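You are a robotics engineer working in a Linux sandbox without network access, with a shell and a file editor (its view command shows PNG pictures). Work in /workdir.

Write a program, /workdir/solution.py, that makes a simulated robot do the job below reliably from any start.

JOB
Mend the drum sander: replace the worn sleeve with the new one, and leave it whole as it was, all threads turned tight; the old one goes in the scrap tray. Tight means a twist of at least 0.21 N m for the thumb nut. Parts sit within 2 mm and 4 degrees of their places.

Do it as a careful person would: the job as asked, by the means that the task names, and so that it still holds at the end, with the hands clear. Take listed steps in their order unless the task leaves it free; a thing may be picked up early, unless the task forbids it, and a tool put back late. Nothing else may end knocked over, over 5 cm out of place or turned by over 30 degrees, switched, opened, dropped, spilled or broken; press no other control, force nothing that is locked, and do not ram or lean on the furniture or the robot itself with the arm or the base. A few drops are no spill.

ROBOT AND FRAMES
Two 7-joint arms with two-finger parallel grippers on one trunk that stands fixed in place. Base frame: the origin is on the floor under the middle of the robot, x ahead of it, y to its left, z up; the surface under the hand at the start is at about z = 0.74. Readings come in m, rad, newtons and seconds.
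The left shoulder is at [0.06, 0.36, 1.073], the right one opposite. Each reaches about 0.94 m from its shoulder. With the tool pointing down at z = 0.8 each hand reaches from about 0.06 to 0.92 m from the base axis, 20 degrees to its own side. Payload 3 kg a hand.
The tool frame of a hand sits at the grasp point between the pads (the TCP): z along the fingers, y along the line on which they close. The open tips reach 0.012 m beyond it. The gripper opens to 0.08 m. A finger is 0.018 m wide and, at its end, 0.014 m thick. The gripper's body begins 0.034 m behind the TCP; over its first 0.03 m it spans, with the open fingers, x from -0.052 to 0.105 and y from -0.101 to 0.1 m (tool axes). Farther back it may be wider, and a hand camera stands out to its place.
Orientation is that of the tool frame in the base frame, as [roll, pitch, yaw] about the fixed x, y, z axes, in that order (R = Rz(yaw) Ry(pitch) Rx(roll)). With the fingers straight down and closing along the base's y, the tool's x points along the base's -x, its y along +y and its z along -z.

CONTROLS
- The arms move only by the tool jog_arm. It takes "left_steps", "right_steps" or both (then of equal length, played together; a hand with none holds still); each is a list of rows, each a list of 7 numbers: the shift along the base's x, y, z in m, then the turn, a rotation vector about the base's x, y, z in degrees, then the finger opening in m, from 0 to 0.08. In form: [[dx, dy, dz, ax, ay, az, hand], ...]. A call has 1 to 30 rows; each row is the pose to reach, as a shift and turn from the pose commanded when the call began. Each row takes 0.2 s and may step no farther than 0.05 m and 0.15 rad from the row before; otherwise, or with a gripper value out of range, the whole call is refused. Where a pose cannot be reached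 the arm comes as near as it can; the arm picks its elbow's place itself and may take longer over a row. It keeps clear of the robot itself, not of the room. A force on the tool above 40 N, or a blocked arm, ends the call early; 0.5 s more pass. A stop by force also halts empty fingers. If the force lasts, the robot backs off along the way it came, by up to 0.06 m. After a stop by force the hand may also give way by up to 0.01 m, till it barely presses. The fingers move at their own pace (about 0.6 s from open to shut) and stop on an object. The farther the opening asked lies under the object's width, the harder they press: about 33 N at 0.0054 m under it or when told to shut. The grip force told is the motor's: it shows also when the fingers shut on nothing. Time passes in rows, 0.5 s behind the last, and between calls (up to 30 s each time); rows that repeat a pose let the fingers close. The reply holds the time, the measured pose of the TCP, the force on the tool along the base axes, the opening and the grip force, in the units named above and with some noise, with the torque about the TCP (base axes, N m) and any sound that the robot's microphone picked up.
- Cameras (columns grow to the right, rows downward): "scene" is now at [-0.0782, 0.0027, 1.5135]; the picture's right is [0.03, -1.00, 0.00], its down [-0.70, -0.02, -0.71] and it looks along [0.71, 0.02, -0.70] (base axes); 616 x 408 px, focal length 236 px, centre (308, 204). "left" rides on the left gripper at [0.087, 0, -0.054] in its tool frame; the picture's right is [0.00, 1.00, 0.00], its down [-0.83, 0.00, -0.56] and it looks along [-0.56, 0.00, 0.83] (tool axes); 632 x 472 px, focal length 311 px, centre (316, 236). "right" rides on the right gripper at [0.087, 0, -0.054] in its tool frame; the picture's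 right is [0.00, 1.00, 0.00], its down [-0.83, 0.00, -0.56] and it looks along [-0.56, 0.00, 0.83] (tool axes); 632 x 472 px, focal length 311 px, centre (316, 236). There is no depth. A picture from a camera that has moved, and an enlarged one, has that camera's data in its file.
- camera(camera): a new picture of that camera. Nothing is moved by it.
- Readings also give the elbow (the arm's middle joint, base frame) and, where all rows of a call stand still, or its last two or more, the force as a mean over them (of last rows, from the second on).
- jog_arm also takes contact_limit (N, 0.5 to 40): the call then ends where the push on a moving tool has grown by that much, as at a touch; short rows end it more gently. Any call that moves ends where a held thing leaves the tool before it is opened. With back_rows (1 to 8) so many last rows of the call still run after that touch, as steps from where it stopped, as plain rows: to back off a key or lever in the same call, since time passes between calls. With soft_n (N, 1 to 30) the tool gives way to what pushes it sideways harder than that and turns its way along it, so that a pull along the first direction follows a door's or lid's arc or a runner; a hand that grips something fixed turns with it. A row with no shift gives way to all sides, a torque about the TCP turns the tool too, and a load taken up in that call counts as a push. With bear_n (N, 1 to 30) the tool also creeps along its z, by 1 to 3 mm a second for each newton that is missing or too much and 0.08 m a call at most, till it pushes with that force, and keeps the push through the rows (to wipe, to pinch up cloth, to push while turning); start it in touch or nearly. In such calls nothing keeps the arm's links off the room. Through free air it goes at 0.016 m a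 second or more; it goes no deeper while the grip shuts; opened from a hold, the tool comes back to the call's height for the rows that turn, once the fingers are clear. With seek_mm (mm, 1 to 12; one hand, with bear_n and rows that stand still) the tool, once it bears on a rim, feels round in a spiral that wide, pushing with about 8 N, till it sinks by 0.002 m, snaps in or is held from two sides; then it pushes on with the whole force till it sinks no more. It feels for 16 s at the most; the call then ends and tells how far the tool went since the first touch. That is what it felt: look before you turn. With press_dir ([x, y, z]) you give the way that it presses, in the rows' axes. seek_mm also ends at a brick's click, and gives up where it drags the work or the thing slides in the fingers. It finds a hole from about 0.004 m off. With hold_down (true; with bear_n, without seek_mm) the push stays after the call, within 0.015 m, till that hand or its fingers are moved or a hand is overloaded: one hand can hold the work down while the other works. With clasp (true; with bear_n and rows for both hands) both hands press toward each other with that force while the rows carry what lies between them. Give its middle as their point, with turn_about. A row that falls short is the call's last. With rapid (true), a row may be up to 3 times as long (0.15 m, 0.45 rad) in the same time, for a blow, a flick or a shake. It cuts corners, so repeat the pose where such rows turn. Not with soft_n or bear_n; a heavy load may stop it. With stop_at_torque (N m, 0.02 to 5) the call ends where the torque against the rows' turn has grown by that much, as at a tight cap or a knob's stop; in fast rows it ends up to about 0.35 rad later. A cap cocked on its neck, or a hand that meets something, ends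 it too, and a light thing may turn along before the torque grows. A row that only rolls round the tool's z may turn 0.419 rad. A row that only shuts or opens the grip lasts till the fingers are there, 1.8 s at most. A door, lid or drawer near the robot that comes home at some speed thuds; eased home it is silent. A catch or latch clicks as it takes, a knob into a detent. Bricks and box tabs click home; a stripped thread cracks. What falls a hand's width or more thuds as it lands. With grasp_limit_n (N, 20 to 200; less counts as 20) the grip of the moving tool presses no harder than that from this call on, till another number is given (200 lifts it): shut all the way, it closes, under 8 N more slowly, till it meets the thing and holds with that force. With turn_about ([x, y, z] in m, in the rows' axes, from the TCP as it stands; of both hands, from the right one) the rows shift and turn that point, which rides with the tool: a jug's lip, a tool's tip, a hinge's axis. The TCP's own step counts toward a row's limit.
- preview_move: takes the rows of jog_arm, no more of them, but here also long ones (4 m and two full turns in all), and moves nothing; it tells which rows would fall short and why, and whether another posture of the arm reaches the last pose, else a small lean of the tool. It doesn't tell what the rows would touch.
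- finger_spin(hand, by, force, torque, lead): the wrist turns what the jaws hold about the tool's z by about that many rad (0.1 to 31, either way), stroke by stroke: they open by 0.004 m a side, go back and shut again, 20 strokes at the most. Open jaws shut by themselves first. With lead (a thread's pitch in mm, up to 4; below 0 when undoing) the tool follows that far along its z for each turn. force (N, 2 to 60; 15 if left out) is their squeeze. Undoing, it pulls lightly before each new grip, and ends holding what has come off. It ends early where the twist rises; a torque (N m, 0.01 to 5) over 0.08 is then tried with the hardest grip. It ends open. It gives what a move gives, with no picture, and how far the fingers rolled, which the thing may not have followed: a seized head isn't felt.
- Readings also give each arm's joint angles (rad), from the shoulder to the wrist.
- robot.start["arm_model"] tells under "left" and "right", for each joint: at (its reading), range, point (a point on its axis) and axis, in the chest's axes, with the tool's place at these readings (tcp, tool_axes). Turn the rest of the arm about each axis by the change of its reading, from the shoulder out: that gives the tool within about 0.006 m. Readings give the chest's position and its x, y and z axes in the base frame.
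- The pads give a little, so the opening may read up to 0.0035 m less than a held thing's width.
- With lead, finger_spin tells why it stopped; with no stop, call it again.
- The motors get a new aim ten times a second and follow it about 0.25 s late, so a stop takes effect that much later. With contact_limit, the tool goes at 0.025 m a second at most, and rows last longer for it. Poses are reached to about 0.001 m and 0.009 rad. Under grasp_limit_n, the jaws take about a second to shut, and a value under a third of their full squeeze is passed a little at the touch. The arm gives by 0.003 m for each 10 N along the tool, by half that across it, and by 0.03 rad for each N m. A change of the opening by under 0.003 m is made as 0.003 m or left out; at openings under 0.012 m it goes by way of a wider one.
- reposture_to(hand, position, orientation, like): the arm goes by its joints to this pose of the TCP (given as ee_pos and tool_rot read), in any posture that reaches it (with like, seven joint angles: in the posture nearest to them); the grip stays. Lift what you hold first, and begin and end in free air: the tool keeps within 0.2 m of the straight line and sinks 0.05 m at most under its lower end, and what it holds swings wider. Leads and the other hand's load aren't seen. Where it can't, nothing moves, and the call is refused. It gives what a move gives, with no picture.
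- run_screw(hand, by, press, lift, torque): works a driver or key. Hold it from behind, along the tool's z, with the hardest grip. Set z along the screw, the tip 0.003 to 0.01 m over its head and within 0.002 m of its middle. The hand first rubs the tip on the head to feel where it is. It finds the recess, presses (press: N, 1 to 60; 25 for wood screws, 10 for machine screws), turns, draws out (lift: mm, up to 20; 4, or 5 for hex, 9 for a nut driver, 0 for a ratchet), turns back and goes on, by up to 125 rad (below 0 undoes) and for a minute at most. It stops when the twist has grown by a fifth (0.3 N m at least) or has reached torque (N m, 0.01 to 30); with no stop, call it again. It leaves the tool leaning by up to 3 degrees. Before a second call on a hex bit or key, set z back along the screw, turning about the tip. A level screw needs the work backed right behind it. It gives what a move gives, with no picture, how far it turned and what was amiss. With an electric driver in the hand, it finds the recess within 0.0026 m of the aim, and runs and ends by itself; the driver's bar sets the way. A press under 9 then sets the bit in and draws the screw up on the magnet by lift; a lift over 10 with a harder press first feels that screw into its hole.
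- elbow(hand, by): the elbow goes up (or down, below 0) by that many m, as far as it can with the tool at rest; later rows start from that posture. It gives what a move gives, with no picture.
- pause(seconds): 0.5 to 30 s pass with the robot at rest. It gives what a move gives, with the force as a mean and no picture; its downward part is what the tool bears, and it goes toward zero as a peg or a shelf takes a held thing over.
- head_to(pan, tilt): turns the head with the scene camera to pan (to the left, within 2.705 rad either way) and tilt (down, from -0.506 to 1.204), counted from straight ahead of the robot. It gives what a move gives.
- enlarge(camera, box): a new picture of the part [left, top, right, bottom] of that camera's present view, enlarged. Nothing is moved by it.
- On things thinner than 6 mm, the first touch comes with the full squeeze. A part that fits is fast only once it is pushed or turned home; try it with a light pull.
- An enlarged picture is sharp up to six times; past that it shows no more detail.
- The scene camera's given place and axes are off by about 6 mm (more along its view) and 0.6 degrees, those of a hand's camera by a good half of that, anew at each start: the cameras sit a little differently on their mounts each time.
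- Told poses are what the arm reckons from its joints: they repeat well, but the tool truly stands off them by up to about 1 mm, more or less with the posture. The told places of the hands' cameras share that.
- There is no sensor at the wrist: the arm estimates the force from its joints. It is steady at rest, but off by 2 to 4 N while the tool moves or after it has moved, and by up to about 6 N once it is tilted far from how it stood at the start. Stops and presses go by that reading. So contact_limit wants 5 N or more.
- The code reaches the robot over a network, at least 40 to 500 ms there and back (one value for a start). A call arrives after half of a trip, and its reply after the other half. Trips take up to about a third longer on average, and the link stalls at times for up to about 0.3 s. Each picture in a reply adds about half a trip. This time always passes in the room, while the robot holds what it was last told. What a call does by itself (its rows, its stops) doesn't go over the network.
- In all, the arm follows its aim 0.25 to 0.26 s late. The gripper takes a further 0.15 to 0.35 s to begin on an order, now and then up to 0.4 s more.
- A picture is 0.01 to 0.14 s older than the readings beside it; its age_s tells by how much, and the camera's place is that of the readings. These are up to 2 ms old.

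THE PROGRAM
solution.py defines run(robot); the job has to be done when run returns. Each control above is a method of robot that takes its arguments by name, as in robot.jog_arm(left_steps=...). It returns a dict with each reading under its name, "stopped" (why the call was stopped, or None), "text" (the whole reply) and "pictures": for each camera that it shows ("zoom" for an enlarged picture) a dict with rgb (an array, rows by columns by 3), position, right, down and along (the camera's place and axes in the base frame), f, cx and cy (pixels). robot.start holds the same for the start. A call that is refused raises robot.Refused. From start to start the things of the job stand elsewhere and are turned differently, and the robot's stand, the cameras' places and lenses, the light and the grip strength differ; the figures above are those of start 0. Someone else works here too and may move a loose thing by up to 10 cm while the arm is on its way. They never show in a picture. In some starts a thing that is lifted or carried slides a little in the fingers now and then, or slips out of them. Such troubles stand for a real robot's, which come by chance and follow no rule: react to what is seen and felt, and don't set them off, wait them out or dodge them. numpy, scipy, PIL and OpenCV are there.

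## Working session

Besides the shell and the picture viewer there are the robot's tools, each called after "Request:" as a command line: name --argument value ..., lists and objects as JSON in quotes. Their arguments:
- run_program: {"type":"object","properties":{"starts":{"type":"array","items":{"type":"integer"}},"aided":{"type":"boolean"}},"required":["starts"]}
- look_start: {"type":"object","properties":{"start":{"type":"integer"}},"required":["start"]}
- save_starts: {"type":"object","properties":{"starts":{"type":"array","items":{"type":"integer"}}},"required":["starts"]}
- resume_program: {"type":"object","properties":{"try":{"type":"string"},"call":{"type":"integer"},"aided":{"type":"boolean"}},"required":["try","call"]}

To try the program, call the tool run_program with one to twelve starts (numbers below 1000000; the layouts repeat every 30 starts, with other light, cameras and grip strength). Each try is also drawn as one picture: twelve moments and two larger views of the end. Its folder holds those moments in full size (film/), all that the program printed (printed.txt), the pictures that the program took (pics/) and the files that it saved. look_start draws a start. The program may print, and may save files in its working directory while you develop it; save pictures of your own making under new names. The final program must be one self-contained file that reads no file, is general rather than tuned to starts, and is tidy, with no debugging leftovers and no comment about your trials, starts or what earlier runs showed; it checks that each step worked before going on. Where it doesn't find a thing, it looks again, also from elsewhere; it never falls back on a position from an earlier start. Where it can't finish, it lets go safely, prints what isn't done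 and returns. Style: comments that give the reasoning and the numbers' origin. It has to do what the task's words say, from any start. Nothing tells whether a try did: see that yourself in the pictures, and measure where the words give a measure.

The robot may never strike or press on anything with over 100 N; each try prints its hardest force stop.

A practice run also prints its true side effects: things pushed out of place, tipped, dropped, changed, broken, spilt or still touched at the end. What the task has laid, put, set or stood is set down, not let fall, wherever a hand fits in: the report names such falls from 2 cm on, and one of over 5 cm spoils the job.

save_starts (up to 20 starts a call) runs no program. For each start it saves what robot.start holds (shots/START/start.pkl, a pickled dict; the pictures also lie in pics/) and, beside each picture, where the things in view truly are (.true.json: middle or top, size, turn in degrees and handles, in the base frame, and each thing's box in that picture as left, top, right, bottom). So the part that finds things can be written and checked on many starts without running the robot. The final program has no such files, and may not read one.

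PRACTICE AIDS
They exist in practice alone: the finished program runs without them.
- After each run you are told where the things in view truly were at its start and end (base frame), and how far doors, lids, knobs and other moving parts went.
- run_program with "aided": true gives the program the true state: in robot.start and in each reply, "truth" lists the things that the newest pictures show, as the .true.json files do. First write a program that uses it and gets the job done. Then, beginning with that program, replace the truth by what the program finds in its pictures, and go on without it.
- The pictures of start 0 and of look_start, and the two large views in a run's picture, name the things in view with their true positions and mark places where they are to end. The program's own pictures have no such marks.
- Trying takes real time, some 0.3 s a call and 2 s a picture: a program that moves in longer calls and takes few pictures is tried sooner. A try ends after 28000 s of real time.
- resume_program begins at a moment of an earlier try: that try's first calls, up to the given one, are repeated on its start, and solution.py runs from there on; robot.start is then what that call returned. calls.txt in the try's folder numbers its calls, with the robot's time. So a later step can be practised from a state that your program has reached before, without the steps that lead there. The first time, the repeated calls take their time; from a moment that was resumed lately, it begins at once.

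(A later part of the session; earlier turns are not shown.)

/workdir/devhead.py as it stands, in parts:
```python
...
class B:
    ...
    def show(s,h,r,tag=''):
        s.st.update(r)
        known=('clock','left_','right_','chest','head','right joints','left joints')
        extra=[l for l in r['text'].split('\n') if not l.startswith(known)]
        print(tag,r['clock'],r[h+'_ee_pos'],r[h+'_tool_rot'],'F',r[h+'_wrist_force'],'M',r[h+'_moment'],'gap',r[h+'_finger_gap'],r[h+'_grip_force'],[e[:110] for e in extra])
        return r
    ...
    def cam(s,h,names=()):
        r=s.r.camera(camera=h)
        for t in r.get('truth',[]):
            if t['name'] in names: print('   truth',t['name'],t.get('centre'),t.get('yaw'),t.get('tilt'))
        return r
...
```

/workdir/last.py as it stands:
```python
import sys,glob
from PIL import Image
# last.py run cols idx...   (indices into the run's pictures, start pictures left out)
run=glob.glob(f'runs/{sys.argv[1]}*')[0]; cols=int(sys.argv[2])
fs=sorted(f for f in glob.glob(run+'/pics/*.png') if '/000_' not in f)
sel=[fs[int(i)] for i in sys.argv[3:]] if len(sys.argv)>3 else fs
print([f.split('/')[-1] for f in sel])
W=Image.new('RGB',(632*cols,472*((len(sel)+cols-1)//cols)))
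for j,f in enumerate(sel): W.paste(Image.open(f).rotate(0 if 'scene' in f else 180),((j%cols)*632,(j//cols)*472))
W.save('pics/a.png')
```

```bash
cd /workdir; head -34 runs/009*/printed.txt | cut -c1-200
```

```text
p 313.5 [0.6498, -0.0061, 0.9201] [-3.14, 0.004, 3.138] F [-0.7, -0.6, 0.5] M [0.17, 0.11, 0.25] gap 0.0427 22.4 []
go 315.9 [0.6505, -0.0059, 0.8911] [-3.138, 0.004, 3.138] F [-2.4, -3.3, 4.3] M [0.15, 0.13, 0.15] gap 0.0427 21.9 []
go 317.7 [0.6504, -0.0059, 0.8798] [-3.14, 0.004, 3.138] F [-1.2, -3.0, 0.3] M [0.28, 0.04, 0.07] gap 0.0425 22.1 ['stopped in row 5 (right hand): the force on the tool changed by as much as was asked
go 323.8 [0.6502, -0.0056, 0.8609] [-3.138, 0.004, 3.138] F [-1.9, -4.5, 0.8] M [0.18, -0.04, 0.21] gap 0.0422 21.4 ['stopped in row 25 (right hand): the force on the tool changed by as much as was as
   truth new sleeve [0.65, -0.005, 0.831] 169.0 0
grip 326.4 [0.6502, -0.0057, 0.8609] [-3.138, 0.005, 3.14] F [-1.2, -0.6, 0.4] M [0.25, -0.05, 0.19] gap 0.0602 0.0 []
go 327.5 [0.6496, -0.0024, 0.9298] [-3.138, -0.004, 3.14] F [-0.2, -1.0, -1.5] M [0.23, 0.06, -0.01] gap 0.0602 0.0 []
   truth new sleeve [0.649, -0.004, 0.831] 169.0 0
go 329.6 [0.4909, -0.0538, 0.9297] [3.14, 0.003, 3.138] F [0.2, -0.8, -0.9] M [0.29, 0.18, 0.04] gap 0.0602 0.1 []
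go 331.4 [0.4911, -0.0527, 0.7704] [3.137, -0.005, -3.135] F [0.2, -0.4, 1.1] M [0.22, 0.1, -0.01] gap 0.0602 0.0 []
fine 332.4 [0.491, -0.0536, 0.7693] [-3.14, 0.002, 3.138] F [0.9, -1.2, -0.1] M [0.3, 0.13, -0.02] gap 0.0602 0.1 []
fine 333.3 [0.4912, -0.052, 0.771] [3.142, 0.002, 3.14] F [0.3, -0.9, -0.7] M [0.23, 0.0, -0.09] gap 0.0602 0.0 []
fine 334.3 [0.4911, -0.0533, 0.7691] [3.142, 0.002, 3.14] F [0.6, -0.3, 0.3] M [0.14, 0.1, 0.02] gap 0.0602 0.0 []
fine 335.4 [0.491, -0.0531, 0.7705] [-3.142, -0.007, -3.132] F [0.8, -0.5, -0.1] M [0.13, -0.01, -0.13] gap 0.0602 0.0 []
step 0.0002 336.3 [0.4908, -0.0532, 0.7704] [-3.142, -0.007, -3.132] F [0.5, -0.5, -0.3] M [0.13, -0.04, -0.15] gap 0.0602 0.0 []
step 0.0002 337.3 [0.4908, -0.0532, 0.7704] [-3.142, -0.007, -3.132] F [0.4, -0.6, -0.3] M [0.13, -0.05, -0.15] gap 0.0602 0.1 []
step 0.0002 338.2 [0.4908, -0.0532, 0.7704] [-3.142, -0.007, -3.132] F [0.6, -0.4, -0.2] M [0.12, -0.04, -0.15] gap 0.0602 0.1 []
step 0.0002 339.2 [0.4908, -0.0532, 0.7704] [-3.142, -0.007, -3.132] F [0.5, -0.3, -0.1] M [0.11, -0.05, -0.14] gap 0.0602 0.0 []
step -0.0004 340.1 [0.4908, -0.0532, 0.7704] [-3.142, -0.007, -3.132] F [0.6, -0.5, -0.4] M [0.12, -0.04, -0.15] gap 0.0602 0.0 []
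step -0.0004 341.1 [0.4908, -0.0532, 0.7704] [-3.142, -0.007, -3.132] F [0.5, -0.4, -0.3] M [0.12, -0.05, -0.16] gap 0.0602 0.0 []
step -0.0004 342.1 [0.4901, -0.0531, 0.7705] [-3.142, -0.007, -3.132] F [0.8, -0.9, -0.3] M [0.16, -0.04, -0.16] gap 0.0602 0.1 []
step 0 343.0 [0.49, -0.0531, 0.7705] [-3.142, -0.007, -3.132] F [0.8, -0.8, -0.2] M [0.14, -0.04, -0.16] gap 0.0602 0.1 []
step 0 344.0 [0.49, -0.0531, 0.7705] [-3.142, -0.007, -3.132] F [0.6, -1.0, -0.3] M [0.17, -0.05, -0.16] gap 0.0602 0.0 []
go 346.5 [0.491, -0.0527, 0.7532] [-3.142, -0.007, -3.134] F [0.0, -0.1, 1.2] M [0.09, 0.08, 0.1] gap 0.0602 0.1 []
grip 348.5 [0.491, -0.0529, 0.7527] [-3.142, -0.007, -3.132] F [-0.5, -0.3, 1.2] M [0.13, 0.05, 0.1] gap 0.0446 22.6 []
go 350.4 [0.4914, -0.0536, 0.9154] [3.138, 0.0, 3.142] F [0.1, -1.0, -2.9] M [0.31, 0.08, 0.03] gap 0.0446 22.3 []
go 352.2 [0.6496, -0.0043, 0.9143] [3.14, 0.004, 3.141] F [-0.8, 0.0, -2.0] M [0.14, -0.03, -0.1] gap 0.0446 22.9 []
go 353.1 [0.6501, -0.0051, 0.9037] [-3.137, -0.003, 3.142] F [0.3, -0.2, -0.5] M [0.15, 0.12, 0.03] gap 0.0446 22.4 []
   truth clamp washer [0.65, -0.004, 0.893] -98.0 1
go 357.3 [0.6505, -0.0054, 0.8776] [-3.134, -0.004, -3.14] F [0.7, -1.0, 2.2] M [0.28, 0.19, 0.21] gap 0.0446 22.9 []
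   truth clamp washer [0.65, -0.004, 0.868] -98.0 0
grip 359.8 [0.6504, -0.0054, 0.8772] [-3.134, -0.004, 3.141] F [0.7, -0.8, 1.0] M [0.26, 0.17, 0.22] gap 0.0595 0.0 []
go 361.0 [0.6495, -0.0046, 0.9278] [3.14, 0.005, -3.14] F [0.1, -1.4, -0.5] M [0.19, 0.14, -0.08] gap 0.0595 0.2 []
   truth clamp washer [0.65, -0.004, 0.868] -98.0 0
```

```bash
cd /workdir; tail -7 runs/009*/calls.txt; cat devhead.py > solution.py; cat >> solution.py <<'EOF'
def run(robot):
    b=B(robot);h='right'
    b.show(h,robot.pause(seconds=0.5),'p')
    b.g[h]=0
    b.show(h,robot.jog_arm(right_steps=[[0.0007,-0.0017,0,0,0,0,0]]*2),'corr')
    b.cam(h,['thumb nut'])
    b.show(h,robot.jog_arm(right_steps=[[0,0,-0.001*i,0,0,0,0] for i in range(1,22)],contact_limit=6),'down')
    b.cam(h,['thumb nut'])
    for i in range(6):
        r=b.show(h,robot.finger_spin(hand=h,by=31,force=20,lead=1.25,torque=0.30),'spin')
        print({k:v for k,v in r.items() if not k.startswith(('left','right','truth','text','chest'))})
        b.cam(h,['thumb nut'])
        if r['stopped']: break
    for tq in (0.3,0.4,0.5,0.7,1.0,1.5):
        r=b.show(h,robot.finger_spin(hand=h,by=2,force=40,lead=1.25,torque=tq),f'spin {tq}')
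        b.cam(h,['thumb nut'])
EOF
```

```text
132 373.4 s jog_arm
133 374.3 s jog_arm
134 374.6 s camera
135 377.1 s jog_arm
136 377.3 s camera
137 400.5 s finger_spin
138 400.8 s camera
```

Request:
resume_program --try "runs/009_start0" --call 134 --aided true

```text
start 0: the program ran to its end; ended at 644 s after 23 calls; force stops 0; side effects: none; picture: runs/010_start0/film.png
truly, at the start (base frame, m): new sleeve middle [0.597, -0.259, 0.775], turned 171.0 degrees; clamp washer middle [0.65, -0.005, 0.868], turned -90.0 degrees; thumb nut middle [0.65, -0.005, 0.881], turned -90.0 degrees; worn sleeve middle [0.65, -0.005, 0.831], turned -90.0 degrees; scrap tray top [0.62, 0.265, 0.744], turned -90.0 degrees; mailer leaflet middle [0.833, -0.395, 0.873], turned 90.0 degrees; scrap tray middle [0.62, 0.265, 0.755], turned -90.0 degrees; sander leaflet middle [0.84, 0.393, 0.873], turned -92.0 degrees
truly, at the end (base frame, m): new sleeve middle [0.649, -0.005, 0.831], turned 168.0 degrees; clamp washer middle [0.65, -0.005, 0.868], turned -100.0 degrees; thumb nut middle [0.649, -0.005, 0.881], turned -37.0 degrees; worn sleeve middle [0.619, 0.265, 0.779], turned -90.0 degrees; scrap tray top [0.62, 0.265, 0.744], turned -90.0 degrees; drum sander middle [0.676, -0.005, 0.813], turned -90.0 degrees; scrap tray middle [0.62, 0.265, 0.755], turned -90.0 degrees; white mailer tuck flap middle [0.847, 0.025, 0.741], turned to -0.0 degrees (shut 90.0, open 0.0); sander leaflet middle [0.84, 0.393, 0.873], turned -92.0 degrees; white mailer lid middle [0.928, 0.025, 0.741], turned to -0.0 degrees (shut 90.0, open 0.0); white mailer left lid wing middle [0.926, -0.077, 0.741], turned to 0.0 degrees (shut 90.0, open 0.0); white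 mailer right lid wing middle [0.926, 0.128, 0.741], turned to 0.0 degrees (shut 90.0, open 0.0); white mailer back wall middle [1.012, 0.025, 0.741], turned to -0.0 degrees (shut 90.0, open 0.0); white mailer left back ear middle [1.014, -0.089, 0.741], turned to 0.0 degrees (shut 90.0, open 0.0); white mailer right back ear middle [1.014, 0.14, 0.741], turned to 0.0 degrees (shut 90.0, open 0.0); mailer leaflet middle [0.833, -0.395, 0.873], turned 90.0 degrees
truly, parts that move: white mailer tuck flap turns from 90 (shut) to 0 (open) degrees: -0 at the start, -0 to -0 on the way, -0 at the end; white mailer lid turns from 90 (shut) to 0 (open) degrees: -0 at the start, -0 to -0 on the way, -0 at the end; white mailer left lid wing turns from 90 (shut) to 0 (open) degrees: 0 at the start, 0 to 0 on the way, 0 at the end; white mailer right lid wing turns from 90 (shut) to 0 (open) degrees: 0 at the start, 0 to 0 on the way, 0 at the end; white mailer back wall turns from 90 (shut) to 0 (open) degrees: -0 at the start, -0 to -0 on the way, -0 at the end; white mailer left back ear turns from 90 (shut) to 0 (open) degrees: 0 at the start, 0 to 0 on the way, 0 at the end; white mailer right back ear turns from 90 (shut) to 0 (open) degrees: 0 at the start, 0 to 0 on the way, 0 at the end
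 0.13] gap 0.0466 0.0 ['fingers rolled: 17.279', 'strokes: 7']
{'stopped': None, 'clock': 446.6, 'head pan, tilt': [0.031, 0.778], 'fingers rolled': 17.279, 'strokes': 7, 'pictures': {}}
   truth thumb nut [0.649, -0.005, 0.885] 159.0 0
spin 511.4 [0.6491, -0.0064, 0.895] [3.139, -0.007, 1.559] F [0.3, -2.3, 0.1] M [0.47, 0.1, 0.0] gap 0.0451 0.0 ['fingers rolled: 15.708', 'strokes: 6']
{'stopped': None, 'clock': 511.4, 'head pan, tilt': [0.031, 0.778], 'fingers rolled': 15.708, 'strokes': 6, 'pictures': {}}
   truth thumb nut [0.649, -0.005, 0.882] -23.0 0
spin 549.8 [0.6489, -0.0061, 0.8948] [3.136, 0.003, 3.07] F [0.1, 0.0, -0.6] M [0.12, 0.05, 0.01] gap 0.0454 0.0 ['fingers rolled: 5.236', 'strokes: 4', 'stopped: the twist at the wrist rose to the torque asked for']
{'stopped': 'the twist at the wrist rose to the torque asked for', 'clock': 549.8, 'head pan, tilt': [0.031, 0.778], 'fingers rolled': 5.236, 'strokes': 4, 'pictures': {}}
   truth thumb nut [0.649, -0.005, 0.881] 20.0 0
spin 0.3 563.1 [0.6491, -0.006, 0.8949] [3.138, 0.005, 2.892] F [-1.0, -0.6, -0.1] M [0.22, -0.04, 0.04] gap 0.0451 0.0 ['fingers rolled: 0.017', 'strokes: 2', 'stopped: the twist at the wrist rose to the torque asked for']
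   truth thumb nut [0.649, -0.005, 0.881] 8.0 0
spin 0.4 576.0 [0.649, -0.006, 0.8949] [3.139, 0.007, 2.871] F [-0.2, -0.9, -0.3] M [0.19, 0.03, 0.07] gap 0.0451 0.1 ['fingers rolled: 0.017', 'strokes: 2', 'stopped: the twist at the wrist rose to the torque asked for']
   truth thumb nut [0.649, -0.005, 0.881] 7.0 0
spin 0.5 589.0 [0.6491, -0.006, 0.8949] [3.14, 0.007, 2.838] F [0.8, -0.4, -2.0] M [0.18, 0.16, 0.05] gap 0.0451 0.1 ['fingers rolled: 0.017', 'strokes: 2', 'stopped: the twist at the wrist rose to the torque asked for']
   truth thumb nut [0.649, -0.005, 0.881] 5.0 0
spin 0.7 602.3 [0.6494, -0.0061, 0.8949] [-3.142, 0.011, 2.66] F [-1.0, -0.6, 0.1] M [0.25, -0.12, 0.01] gap 0.0451 0.0 ['fingers rolled: 0.017', 'strokes: 2', 'stopped: the twist at the wrist rose to the torque asked for']
   truth thumb nut [0.649, -0.005, 0.881] -5.0 0
spin 1.0 619.9 [0.6497, -0.0069, 0.8956] [3.136, 0.009, 1.731] F [0.1, -0.7, 0.1] M [0.21, 0.12, 0.0] gap 0.0446 0.1 ['fingers rolled: 2.007', 'strokes: 2']
   truth thumb nut [0.649, -0.005, 0.881] -18.0 0
spin 1.5 643.6 [0.6494, -0.0065, 0.8959] [3.138, 0.007, 1.836] F [0.2, -0.9, -0.8] M [0.2, 0.2, 0.05] gap 0.0456 0.0 ['fingers rolled: 2.007', 'strokes: 2']
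   truth thumb nut [0.649, -0.005, 0.881] -37.0 0
```

```bash
cd /workdir; head -6 runs/010*/printed.txt | cut -c1-220; python last.py 009 3 1 3 4 6 8 9 10 11
```

```text
p 376.0 [0.6496, -0.0043, 0.9078] [3.141, 0.005, -3.141] F [-0.2, -1.7, -0.6] M [0.3, 0.12, 0.13] gap 0.0305 22.6 []
corr 377.1 [0.6508, -0.0064, 0.9079] [3.141, 0.005, -3.141] F [-0.4, -0.8, -0.4] M [0.16, 0.15, 0.0] gap 0.0305 22.5 []
   truth thumb nut [0.65, -0.005, 0.901] 77.0 0
down 381.1 [0.6504, -0.006, 0.8959] [3.141, 0.005, -3.141] F [-1.4, -0.4, 1.6] M [0.23, 0.15, 0.09] gap 0.0302 21.7 ['stopped in row 14 (right hand): the force on the tool changed by as much as was asked; the commanded p
   truth thumb nut [0.649, -0.005, 0.888] 75.0 0
spin 446.6 [0.6494, -0.0057, 0.896] [-3.136, 0.005, 1.555] F [0.5, 0.8, 1.8] M [0.18, 0.07, 0.13] gap 0.0466 0.0 ['fingers rolled: 17.279', 'strokes: 7']
['111_right.png', '131_right.png', '132_zoom.png', '141_right.png', '147_right.png', '148_zoom.png', '155_right.png', '157_right.png']
```

View /workdir/pics/a.png

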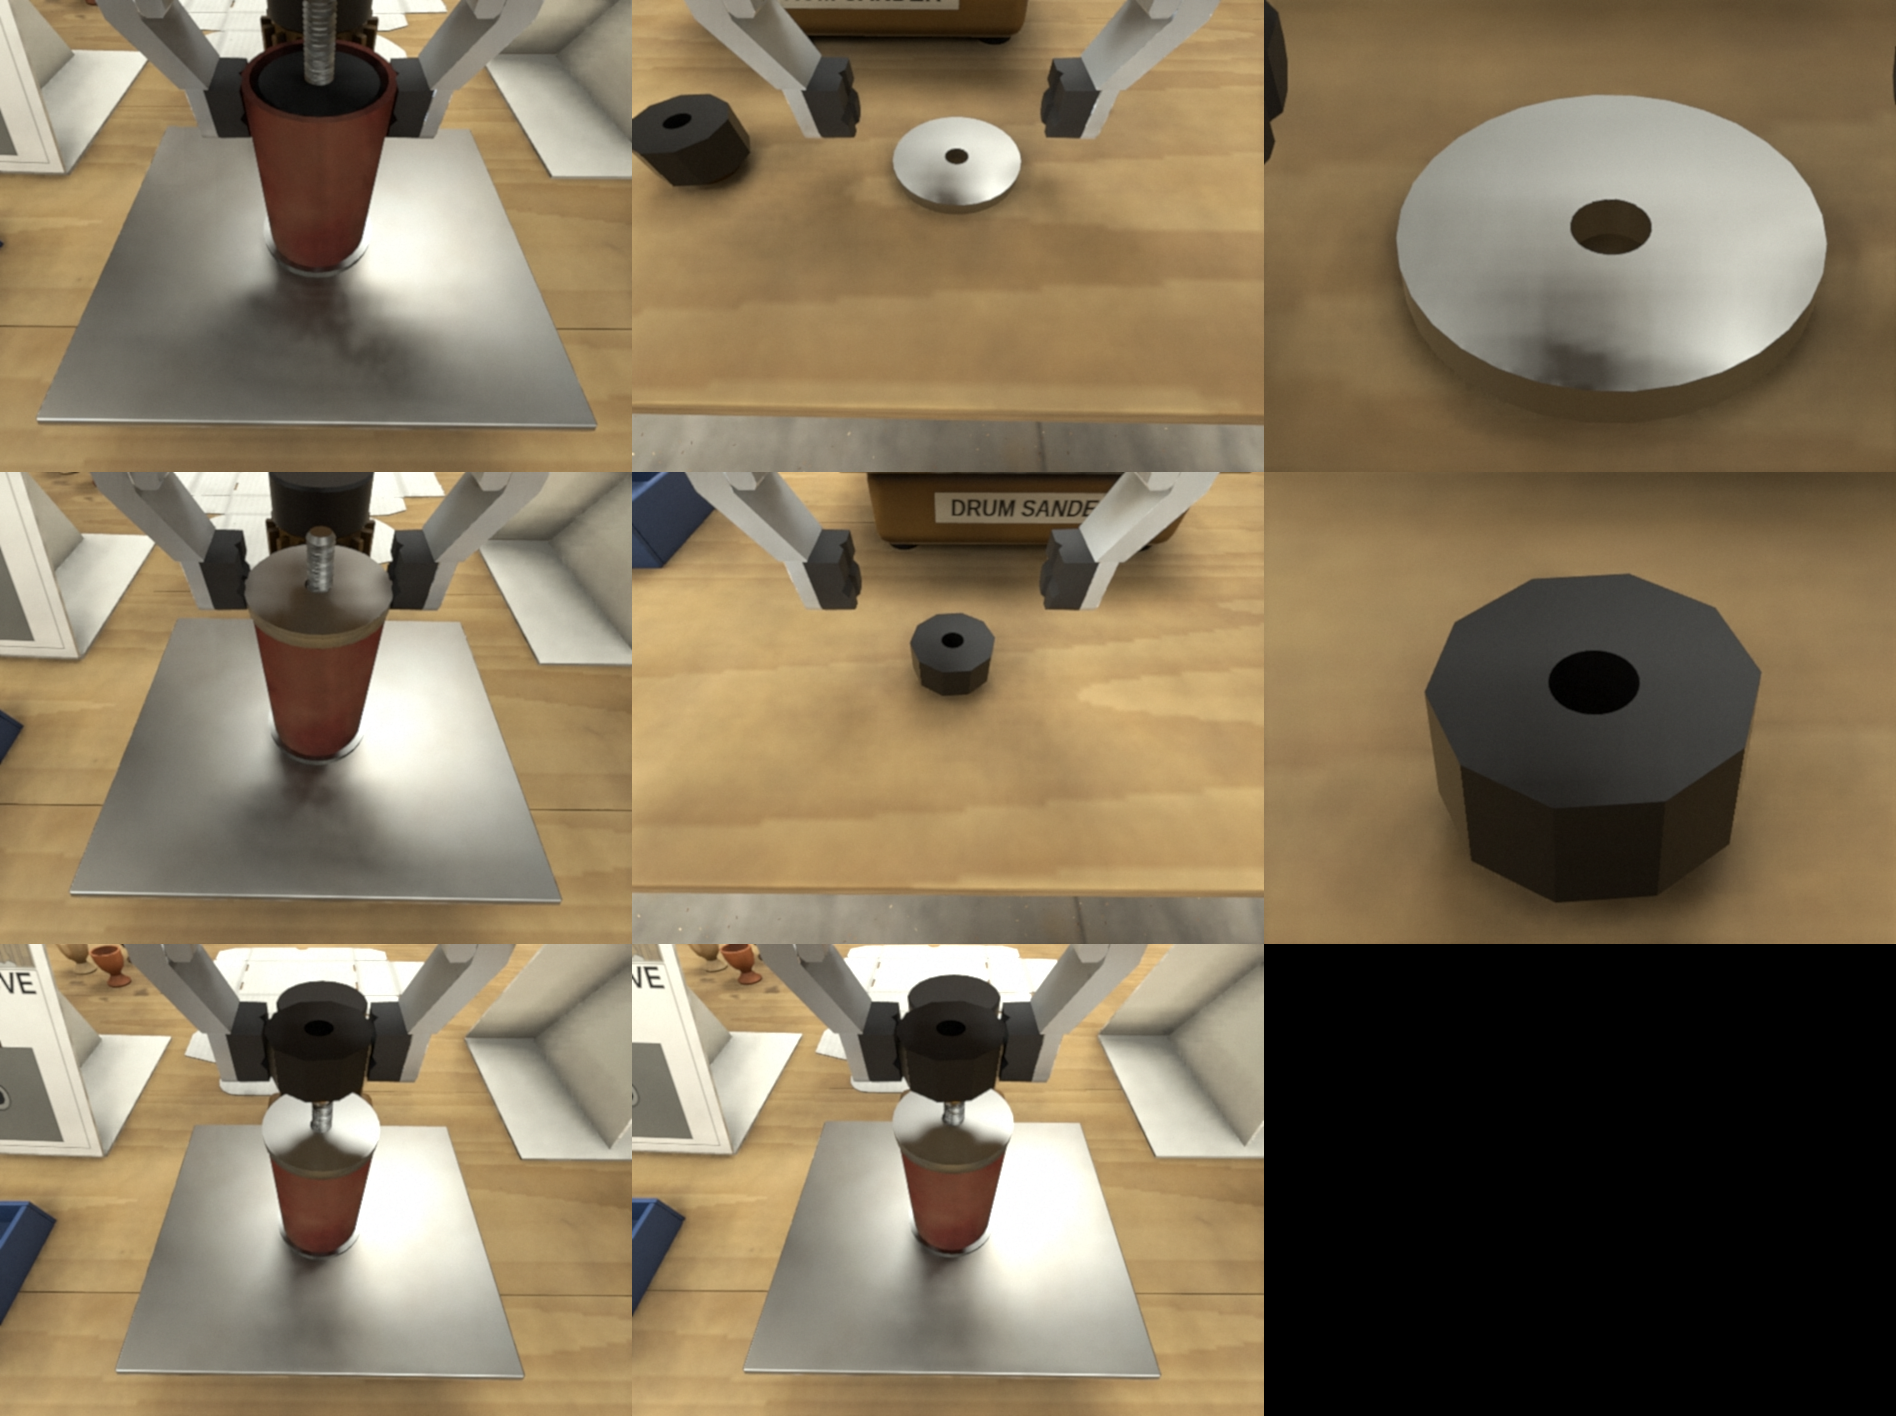

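```bash
mkdir -p /workdir/src; cd /workdir; cat > src/vision.py <<'EOF'
import cv2
import numpy as np
from scipy.spatial.transform import Rotation

UP = np.array([0.0, 0.0, 1.0])
DEG = np.pi / 180


def turn(rotvec):
    return Rotation.from_rotvec(rotvec).as_matrix()


def rotvec_of(matrix):
    return Rotation.from_matrix(matrix).as_rotvec()


def unit(v):
    return v / (np.linalg.norm(v, axis=-1, keepdims=True) + 1e-12)


class Pose:
    """A rigid frame: origin p and axes R (as columns)."""

    def __init__(self, p=(0, 0, 0), R=np.eye(3)):
        self.p, self.R = np.array(p, float), np.array(R, float)

    def __mul__(self, other):
        return Pose(self.outward(other.p), self.R @ other.R)

    def inverse(self):
        return Pose(-self.R.T @ self.p, self.R.T)

    def outward(self, points):
        return np.asarray(points) @ self.R.T + self.p

    def inward(self, points):
        return (np.asarray(points) - self.p) @ self.R

    def shifted(self, by):
        return Pose(self.p + by, self.R)


class Prism:
    """A convex upright solid; a round one is a prism of many sides without corner lines."""

    def __init__(self, corners, z0, z1, faceted=True, bore=0.0, drawn='top foot side'):
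        self.corners, self.z0, self.z1 = np.array(corners, float), z0, z1
        self.faceted, self.bore, self.drawn = faceted, bore, drawn.split()
        self.along = np.roll(self.corners, -1, 0) - self.corners
        self.facing = unit(self.along @ [[0, -1], [1, 0]])

    def lines(self, eye):
        """The edges as pairs of end points, hidden ones included."""
        rings = [self.corners] + ([ring(self.bore, 12)] if self.bore else [])
        levels = [z for name, z in (('foot', self.z0), ('top', self.z1)) if name in self.drawn]
        lines = [([*a, z], [*b, z]) for r in rings for a, b in zip(r, np.roll(r, -1, 0)) for z in levels]
        if 'side' in self.drawn:
            front = np.sum((eye[:2] - self.corners) * self.facing, 1) > 0
            lines += [([*c, self.z0], [*c, self.z1]) for c in self.corners[front != np.roll(front, 1)]]
        return np.array(lines).reshape(-1, 2, 3)

    def hides(self, points, eye):
        """Whether the sight lines from the points to the eye pass through the solid."""
        normals = np.vstack([np.c_[self.facing, np.zeros(len(self.facing))], UP, -UP])
        limits = np.r_[np.sum(self.facing * self.corners, 1), self.z1, -self.z0] - 0.0001
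        room, rate = limits - points @ normals.T, (eye - points) @ normals.T
        crossing = room / np.where(np.abs(rate) < 1e-12, 1e-12, rate)
        enters = np.where(rate < 0, crossing, 0).max(1).clip(min=0)
        return enters < np.where(rate >= 0, crossing, 1).min(1).clip(max=1)


def ring(radius, sides):
    """Corners of a polygon whose sides' middles lie on the circle."""
    angle = np.arange(sides) * 2 * np.pi / sides
    return radius / np.cos(np.pi / sides) * np.c_[np.cos(angle), np.sin(angle)]


def cylinder(radius, z0, z1, at=(0, 0), **more):
    return Prism(ring(radius, 48 if radius > 0.01 else 20) + at, z0, z1, **more)


def block(x0, x1, y0, y1, z0, z1, **more):
    return Prism([(x0, y0), (x1, y0), (x1, y1), (x0, y1)], z0, z1, **more)


def fingers(gap):
    """Boxes a little larger than the pads and finger shanks, in the tool frame."""
    return [block(-0.011, 0.011, *sorted([s * (gap / 2 + a), s * (gap / 2 + b)]), z0, z1)
            for s in (-1, 1) for a, b, z0, z1 in ((0.0, 0.022, -0.010, 0.013), (0.008, 0.045, -0.04, -0.002))]


class View:
    """A picture with the frame of its camera (x right, y down, z along)."""

    def __init__(self, picture, mount=Pose(), screens=()):
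        axes = np.column_stack([picture['right'], picture['down'], picture['along']])
        self.told = Pose(picture['position'], turn(rotvec_of(axes)))
        self.frame = self.told * mount
        self.f = picture['f']
        self.centre = np.array([picture['cx'], picture['cy']]) - 0.5
        self.rgb = cv2.GaussianBlur(np.asarray(picture['rgb'], np.float32), (0, 0), 1.0)
        self.size = np.array(self.rgb.shape[1::-1])
        self.screens = screens
        self.fields = {}

    def project(self, points):
        q = self.frame.inward(points)
        return self.centre + self.f * q[..., :2] / q[..., 2:].clip(min=0.01)

    def on_level(self, pixels, z):
        rays = np.c_[(pixels - self.centre) / self.f, np.ones(len(pixels))] @ self.frame.R.T
        return self.frame.p + rays * (z - self.frame.p[2]) / rays[:, 2:].clip(max=-0.01)

    def covers(self, pixels, margin=2):
        return np.all((pixels > margin) & (pixels < self.size - 1 - margin), -1)

    def pixel_size(self, point):
        return max(self.frame.inward(point)[2], 0.01) / self.f

    def edge_field(self, width):
        """The doubled angle of the colour gradient as a vector of length below 1."""
        width = max(1, round(width))
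        if width not in self.fields:
            smooth = cv2.GaussianBlur(self.rgb, (0, 0), 0.6 * width)
            gx, gy = (cv2.Sobel(smooth, -1, *d) * width / 8 for d in ((1, 0), (0, 1)))
            xx, xy, yy = (gx * gx).sum(2), (gx * gy).sum(2), (gy * gy).sum(2)
            faint = (1.0 + 0.02 * smooth.mean(2)) ** 2
            self.fields[width] = np.dstack([xx - yy, 2 * xy]) / (xx + yy + faint)[..., None]
        return self.fields[width]


def sample(image, pixels):
    return cv2.remap(image, pixels.astype(np.float32), None, cv2.INTER_LINEAR)


def outline(shape, pose, view, spacing=0.003):
    """Points on the shape's visible edges and the edges' directions there, in the base frame."""
    eye = pose.inward(view.frame.p)
    lines = np.vstack([solid.lines(eye) for solid in shape])
    spans = lines[:, 1] - lines[:, 0]
    counts = np.rint(np.linalg.norm(spans, axis=1) / spacing).astype(int).clip(min=1)
    share = np.concatenate([(np.arange(n) + 0.5) / n for n in counts])
    spans = np.repeat(spans, counts, 0)
    points = np.repeat(lines[:, 0], counts, 0) + share[:, None] * spans
    seen = ~np.any([solid.hides(points, eye) for solid in shape], 0)
    return pose.outward(points[seen]), unit(spans[seen]) @ pose.R.T


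def unscreened(view, points):
    seen = view.covers(view.project(points))
    for shape, pose in view.screens:
        for solid in shape:
            seen &= ~solid.hides(pose.inward(points), pose.inward(view.frame.p))
    return seen


def normals_at(view, points, directions):
    return unit(view.project(points + 1e-4 * directions) - view.project(points)) @ [[0, 1], [-1, 0]]


def nearest_edges(view, pixels, normals, reach):
    """For each pixel: how far along its normal the likeliest edge lies, and how clear that is (0 to 1)."""
    steps = np.arange(-reach - 2, reach + 3)
    line = pixels[:, None] + steps[None, :, None] * normals[:, None]
    sideways = (normals @ [[0, 1], [-1, 0]])[:, None]
    profile = np.mean([sample(view.rgb, (line + s * sideways).clip(0, view.size - 1)) for s in (-2, 0, 2)], 0)
    slope = np.linalg.norm(profile[:, 2:] - profile[:, :-2], axis=2)
    before, here, after = slope[:, :-2], slope[:, 1:-1], slope[:, 2:]
    contrast = here / (2.0 + 0.03 * profile[:, 2:-2].mean(2)) * (here >= before) * (here >= after)
    best = np.argmax(np.log1p(contrast ** 2) * np.exp(-(steps[2:-2] / reach) ** 2), 1)
    before, here, after, contrast = (a[np.arange(len(best)), best] for a in (before, here, after, contrast))
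    between = 0.5 * (after - before) / (2 * here - before - after + 1e-6)
    return best - reach + between.clip(-0.5, 0.5), contrast ** 2 / (1 + contrast ** 2)


def fit(shape, pose, views, slack, axes=np.eye(3), mount_slack=None, reach=0.002):
    """Pulls the shape's outline onto the edges in the views."""
    free = 6 if mount_slack is None else 12
    prior = 1 / np.r_[slack, mount_slack if mount_slack is not None else []] ** 2
    moved = np.zeros(free)
    for narrowing in (1, 1, 0.7, 0.5, 0.3, 0.2, 0.1, 0.1):
        matrix, pull, matches = np.diag(prior), -prior * moved, []
        for view in views:
            points, directions = outline(shape, pose, view, 0.002)
            seen = unscreened(view, points)
            if seen.sum() < 0.4 * len(seen):
                return pose, 0.0
            points, directions = points[seen], directions[seen]
            normals = normals_at(view, points, directions)
            span = max(3, round(reach * narrowing / view.pixel_size(points.mean(0))))
            miss, clear = nearest_edges(view, view.project(points), normals, span)
            q = view.frame.inward(points)
            rate = view.f / q[:, 2:] * np.c_[normals, -np.sum(normals * q[:, :2], 1) / q[:, 2]]
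            in_base = rate @ view.frame.R.T
            rows = np.c_[in_base @ axes, np.cross(points - pose.p, in_base) @ axes, -rate, -np.cross(q, rate)][:, :free]
            weight = clear / (1 + (miss / (0.35 * span)) ** 2) ** 2 / span ** 2
            matrix += rows.T @ (weight[:, None] * rows)
            pull += rows.T @ (weight * miss)
            matches.append(np.mean(clear * (np.abs(miss) < 1.5)))
        step = np.linalg.solve(matrix, pull)
        moved += step
        pose = Pose(pose.p + axes @ step[:3], turn(axes @ step[3:6]) @ pose.R)
        if free == 12:
            for view in views:
                view.frame = view.frame * Pose(step[6:9], turn(step[9:]))
    return pose, min(matches)


def sweep(shape, pose, view, shifts, step):
    """How well the shape's outline lies along edges of the view, for each shift of the pose."""
    points, directions = outline(shape, pose, view, 0.004)
    normals = normals_at(view, points, directions)
    doubled = np.c_[normals[:, 0] ** 2 - normals[:, 1] ** 2, 2 * normals[:, 0] * normals[:, 1]]
    field = view.edge_field(0.7 * step / view.pixel_size(pose.p))
    return np.einsum('knc,nc->k', sample(field, view.project(points + shifts[:, None])), doubled) / len(points)


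def grid(half_sizes, step):
    lines = [np.arange(-round(h / step), round(h / step) + 1) * step for h in half_sizes]
    return np.stack(np.meshgrid(*lines), -1).reshape(-1, len(lines))
EOF
cat > dev.py <<'EOF'
import json,glob,sys,numpy as np,cv2
from PIL import Image
def load(f):
    if not f.endswith('.png'):
        a,b=f.split('/'); f=glob.glob(f'/workdir/runs/{a}*/pics/{b}*.png')[0]
    d=json.load(open(f[:-4]+'.json')); d={k:(np.array(v) if isinstance(v,list) else v) for k,v in d.items()}
    d['rgb']=np.array(Image.open(f).convert('RGB')); return d
def draw(V,view,items):
    im=view.rgb.clip(0,255).astype(np.uint8).copy()
    for shape,pose in items:
        p,_=V.outline(shape,pose,view,0.002); s=V.unscreened(view,p)
        for (u,v),k in zip(view.project(p),s):
            if abs(u)<2000 and abs(v)<2000: cv2.circle(im,(int(round(u)),int(round(v))),1,(0,255,0) if k else (255,0,255),-1)
    return im
def sheet(ims,cols,out='/workdir/pics/a.png',scale=1):
    h=max(i.shape[0] for i in ims);w=max(i.shape[1] for i in ims)
    W=np.zeros((h*((len(ims)+cols-1)//cols),w*cols,3),np.uint8)
    for j,i in enumerate(ims): W[(j//cols)*h:(j//cols)*h+i.shape[0],(j%cols)*w:(j%cols)*w+i.shape[1]]=i
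    if scale!=1: W=cv2.resize(W,None,fx=scale,fy=scale,interpolation=cv2.INTER_AREA)
    Image.fromarray(W).save(out)
EOF
cat > t1.py <<'EOF'
import sys; sys.path.insert(0,'src')
import vision as V; from vision import *; from dev import *
np.set_printoptions(precision=4,suppress=True)
def nut(z,r=0.016,k=0.006,b=0.0043): return [Prism(ring(r,10),z+k,z+0.02,bore=b),cylinder(0.009,z,z+k,drawn='')]
def stack(r=0.016,k=0.006,b=0.0043,rw=0.023,rs=0.022): return [cylinder(rs,0,0.07,drawn='side foot'),cylinder(rw,0.07,0.075)]+nut(0.075,r,k,b)
names=['004/005','004/007','004/008','004/014','005/008','005/014']
def go(**k):
    vs=[View(load(n)) for n in names]
    best=None
    for yaw in (0,18):
        vs=[View(load(n)) for n in names]
        pose=Pose([0.65,-0.005,0.796],turn(UP*yaw*DEG))
        for reach in (0.004,0.002,0.001):
            pose,m=fit(stack(**k),pose,vs,[.003,.003,.003,.002,.002,1],mount_slack=[.004]*3+[.006]*3,reach=reach)
        if best is None or m>best[0]: best=(m,pose,vs)
    m,pose,vs=best
    mount=vs[0].told.inverse()*vs[0].frame
    print(k,m,pose.p,rotvec_of(pose.R),mount.p,rotvec_of(mount.R))
    return pose,vs
pose,vs=go()
sheet([draw(V,v,[(stack(),pose)]) for v in vs],3)
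EOF
python t1.py
```

```text
{} 0.7078442 [ 0.6488 -0.0055  0.7942] [-0.0027 -0.0004 -0.1902] [ 0.0008 -0.0017  0.0028] [-0.0053  0.0051 -0.0112]
```

View /workdir/pics/a.png

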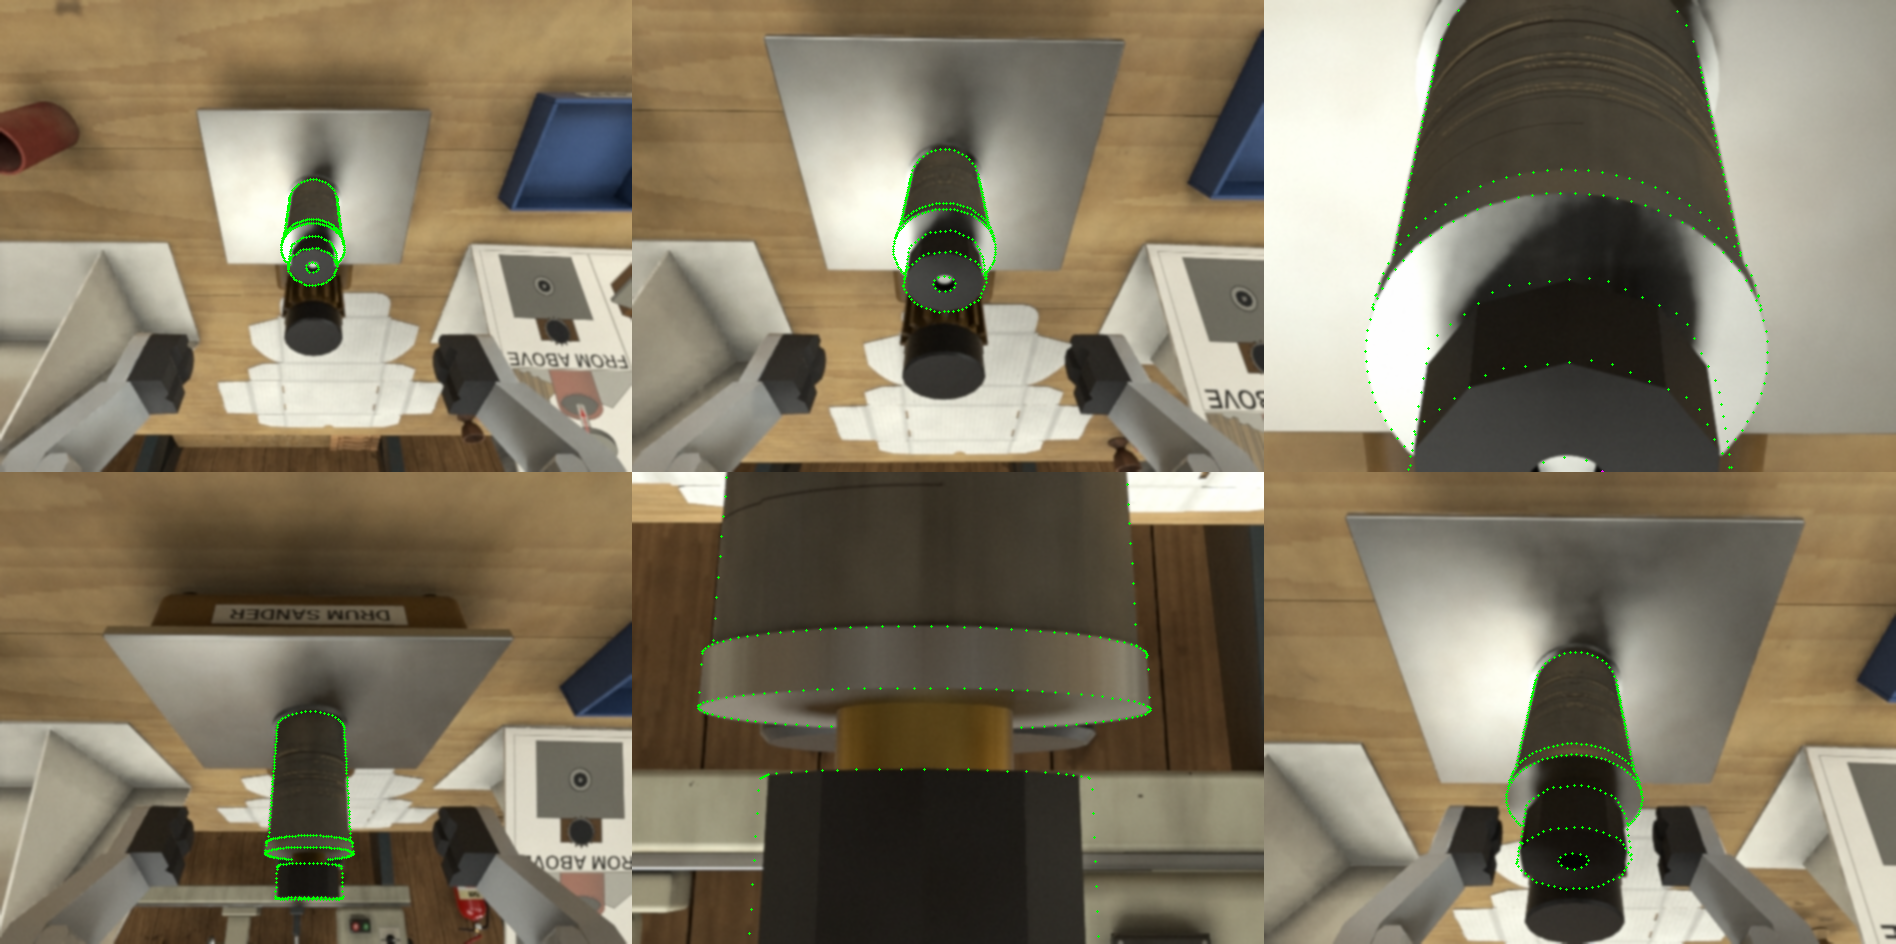

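```bash
cd /workdir; cat > src/hand.py <<'EOF'


FINGERS_DOWN = np.diag([-1.0, 1.0, -1.0])
TIP = 0.012


class Trouble(Exception):
    """A step did not work."""


def down(yaw):
    return turn(yaw * UP) @ FINGERS_DOWN


def bend(source, target):
    """The shortest rotation vector that turns one unit vector into the other."""
    axis = np.cross(source, target)
    return unit(axis) * np.arctan2(np.linalg.norm(axis), source @ target)


def lean_and_yaw(R):
    lean = bend(-UP, R[:, 2])
    return lean, rotvec_of(turn(-lean) @ R @ FINGERS_DOWN)[2]


def wrapped(angle, period=2 * np.pi):
    return (angle + period / 2) % period - period / 2


class Hand:
    def __init__(self, robot, side, readings):
        self.robot, self.side, self.readings = robot, side, readings
        self.inward = 1 if side == 'right' else -1
        self.aim = self.pose
        self.opening = min(self.gap, 0.08)
        self.mount = Pose()
        picture = robot.camera(camera=side)['pictures'][side]
        self.lens = View(picture)
        self.camera = self.pose.inverse() * self.lens.told

    @property
    def pose(self):
        return Pose(self.readings[self.side + '_ee_pos'],
                    Rotation.from_euler('xyz', self.readings[self.side + '_tool_rot']).as_matrix())

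    @property
    def gap(self):
        return self.readings[self.side + '_finger_gap']

    @property
    def force(self):
        return np.array(self.readings[self.side + '_wrist_force'])

    def note(self, reply):
        self.readings.update(reply)
        log(self, reply)  #DEV
        return reply['stopped']

    def jog(self, poses, **options):
        for first in range(0, len(poses), 30):
            part = poses[first:first + 30]
            rows = [[*map(float, pose.p - self.aim.p), *map(float, rotvec_of(pose.R @ self.aim.R.T) / DEG), self.opening]
                    for pose in part]
            stopped = self.note(self.robot.jog_arm(**{self.side + '_steps': rows}, **options))
            if not stopped and np.linalg.norm(self.pose.p - part[-1].p) > 0.008:
                stopped = 'the pose was not reached'
            if stopped:
                self.aim = self.pose
                return stopped
            self.aim = part[-1]
        return None

    def way(self, goal, step):
        (lean0, yaw0), (lean1, yaw1) = lean_and_yaw(self.aim.R), lean_and_yaw(goal.R)
        to_middle = self.inward * (self.readings[self.side + '_joint angles'][6] + 0.785)
        swing = to_middle + wrapped(yaw1 - yaw0 - to_middle)
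        length = max(np.linalg.norm(goal.p - self.aim.p) / step, (abs(swing) + np.linalg.norm(lean1 - lean0)) / 0.105)
        time = np.arange(1, int(length) + 2) / (int(length) + 1)
        shares = time - 0.3 * np.sin(2 * np.pi * time) / (2 * np.pi)
        return [Pose(self.aim.p + s * (goal.p - self.aim.p), turn(lean0 + s * (lean1 - lean0)) @ down(yaw0 + s * swing))
                for s in shares]

    def move(self, goal, step=0.035):
        stopped = self.jog(self.way(goal, step) + [goal])
        if stopped:
            raise Trouble(f'the {self.side} hand was stopped: {stopped}')

    def feel(self, shift, limit, step=0.002):
        """Goes on until something pushes back with limit newtons; tells whether it did."""
        count = int(np.linalg.norm(shift) / step) + 1
        return bool(self.jog([self.aim.shifted(shift * (i + 1) / count) for i in range(count)], contact_limit=limit))

    def settle(self, goal):
        for _ in range(5):
            miss = goal.p - self.pose.p
            if np.linalg.norm(miss) < 0.0004:
                break
            self.jog([self.aim.shifted(0.7 * miss)] * 2)

    def set_fingers(self, opening, **options):
        self.opening = opening
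        self.jog([self.aim] * 3, **options)

    def look(self, around=None):
        screens = [(fingers(self.gap), self.pose)]
        if around is None:
            return View(self.robot.camera(camera=self.side)['pictures'][self.side], self.mount, screens)
        self.lens.frame = self.pose * self.camera * self.mount
        reply = self.robot.enlarge(camera=self.side, box=box_around(self.lens, around))
        return View(reply['pictures']['zoom'], self.mount, screens)


def box_around(view, points):
    pixels = view.project(points)
    low, high = pixels.min(0), pixels.max(0)
    half = view.size / 2 * np.clip(np.max((high - low) / view.size), 1 / 6, 0.9)
    middle = np.clip((low + high) / 2, half, view.size - half)
    return [int(round(v)) for v in (*(middle - half), *(middle + half))]


def hull(shape, pose, margin):
    corners = pose.outward([[*c, z] for solid in shape for c in solid.corners for z in (solid.z0, solid.z1)])
    return np.vstack([corners + margin * way for way in np.r_[np.eye(3), -np.eye(3)]])
EOF
cat > src/devlog.py <<'EOF'


def log(hand, r):
    import sys
    h = hand.side
    known = ('clock', 'left_', 'right_', 'chest', 'head', 'right joints', 'left joints')
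    extra = [l[:130] for l in r['text'].split('\n') if not l.startswith(known)]
    f = sys._getframe(2); names = []
    while f and len(names) < 3:
        if f.f_code.co_name != 'jog': names.append(f.f_code.co_name)
        f = f.f_back
    lean, yaw = lean_and_yaw(hand.pose.R)
    dbg(f"{r['clock']:.0f} {h[0]} {'<'.join(names)} {r[h+'_ee_pos']} lean {np.round(lean[:2]/DEG,1)} yaw {yaw/DEG:.0f} F {r[h+'_wrist_force']} Mz {r[h+'_moment'][2]} gap {r[h+'_finger_gap']} {r[h+'_grip_force']}", extra or '')


def dbg(*a):
    with open('log.txt', 'a') as f:
        with np.printoptions(precision=4, suppress=True):
            print(*a, file=f)
EOF
cat src/vision.py src/hand.py src/devlog.py > solution.py; cat >> solution.py <<'EOF'
def run(robot):
    rd=dict(robot.start)
    H={s:Hand(robot,s,rd) for s in ('left','right')}
    T={t['name']:t for t in robot.start['truth'] if 'centre' in t}
    n=np.array(T['thumb nut']['centre'])
    rest=lambda h: Pose([0.45,-0.40*h.inward,1.08],down(0))
    for h in H.values(): h.move(rest(h))
    v=View(robot.camera(camera='scene')['pictures']['scene'])
    robot.enlarge(camera='scene',box=box_around(v,[[x,y,z] for x in (0.4,0.9) for y in (-0.5,0.5) for z in (0.74,0.89)]))
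    col=[cylinder(0.023,-0.085,0.01)]
    for h in H.values():
        h.move(Pose(n+[-0.06,0,0.13],down(0)))
        h.look()
        for yaw,tilt in ((-50,0),(40,25),(40,-15),(40,0),(125,0),(205,0)):
            R=down(yaw*DEG*h.inward)@turn([0,tilt*DEG,0])
            try: h.move(Pose(n-0.04*R[:,2],R))
            except Trouble as e: print(e)
            h.look(hull(col,Pose(n),0.007))
        h.move(Pose(n+0.04*UP,down(40*DEG*h.inward)))
        h.set_fingers(0.015)
        for k in range(2):
            h.move(Pose(n+0.027*UP,h.aim.R))
            h.feel(-0.01*UP,5,0.0005)
            print(h.side,'touch',h.pose.p,h.force,rd[h.side+'_joint angles'][3])
        h.move(Pose(n+0.09*UP,h.aim.R))
        h.opening=0.08
        h.move(rest(h))
EOF
```

```text
(no output)
```

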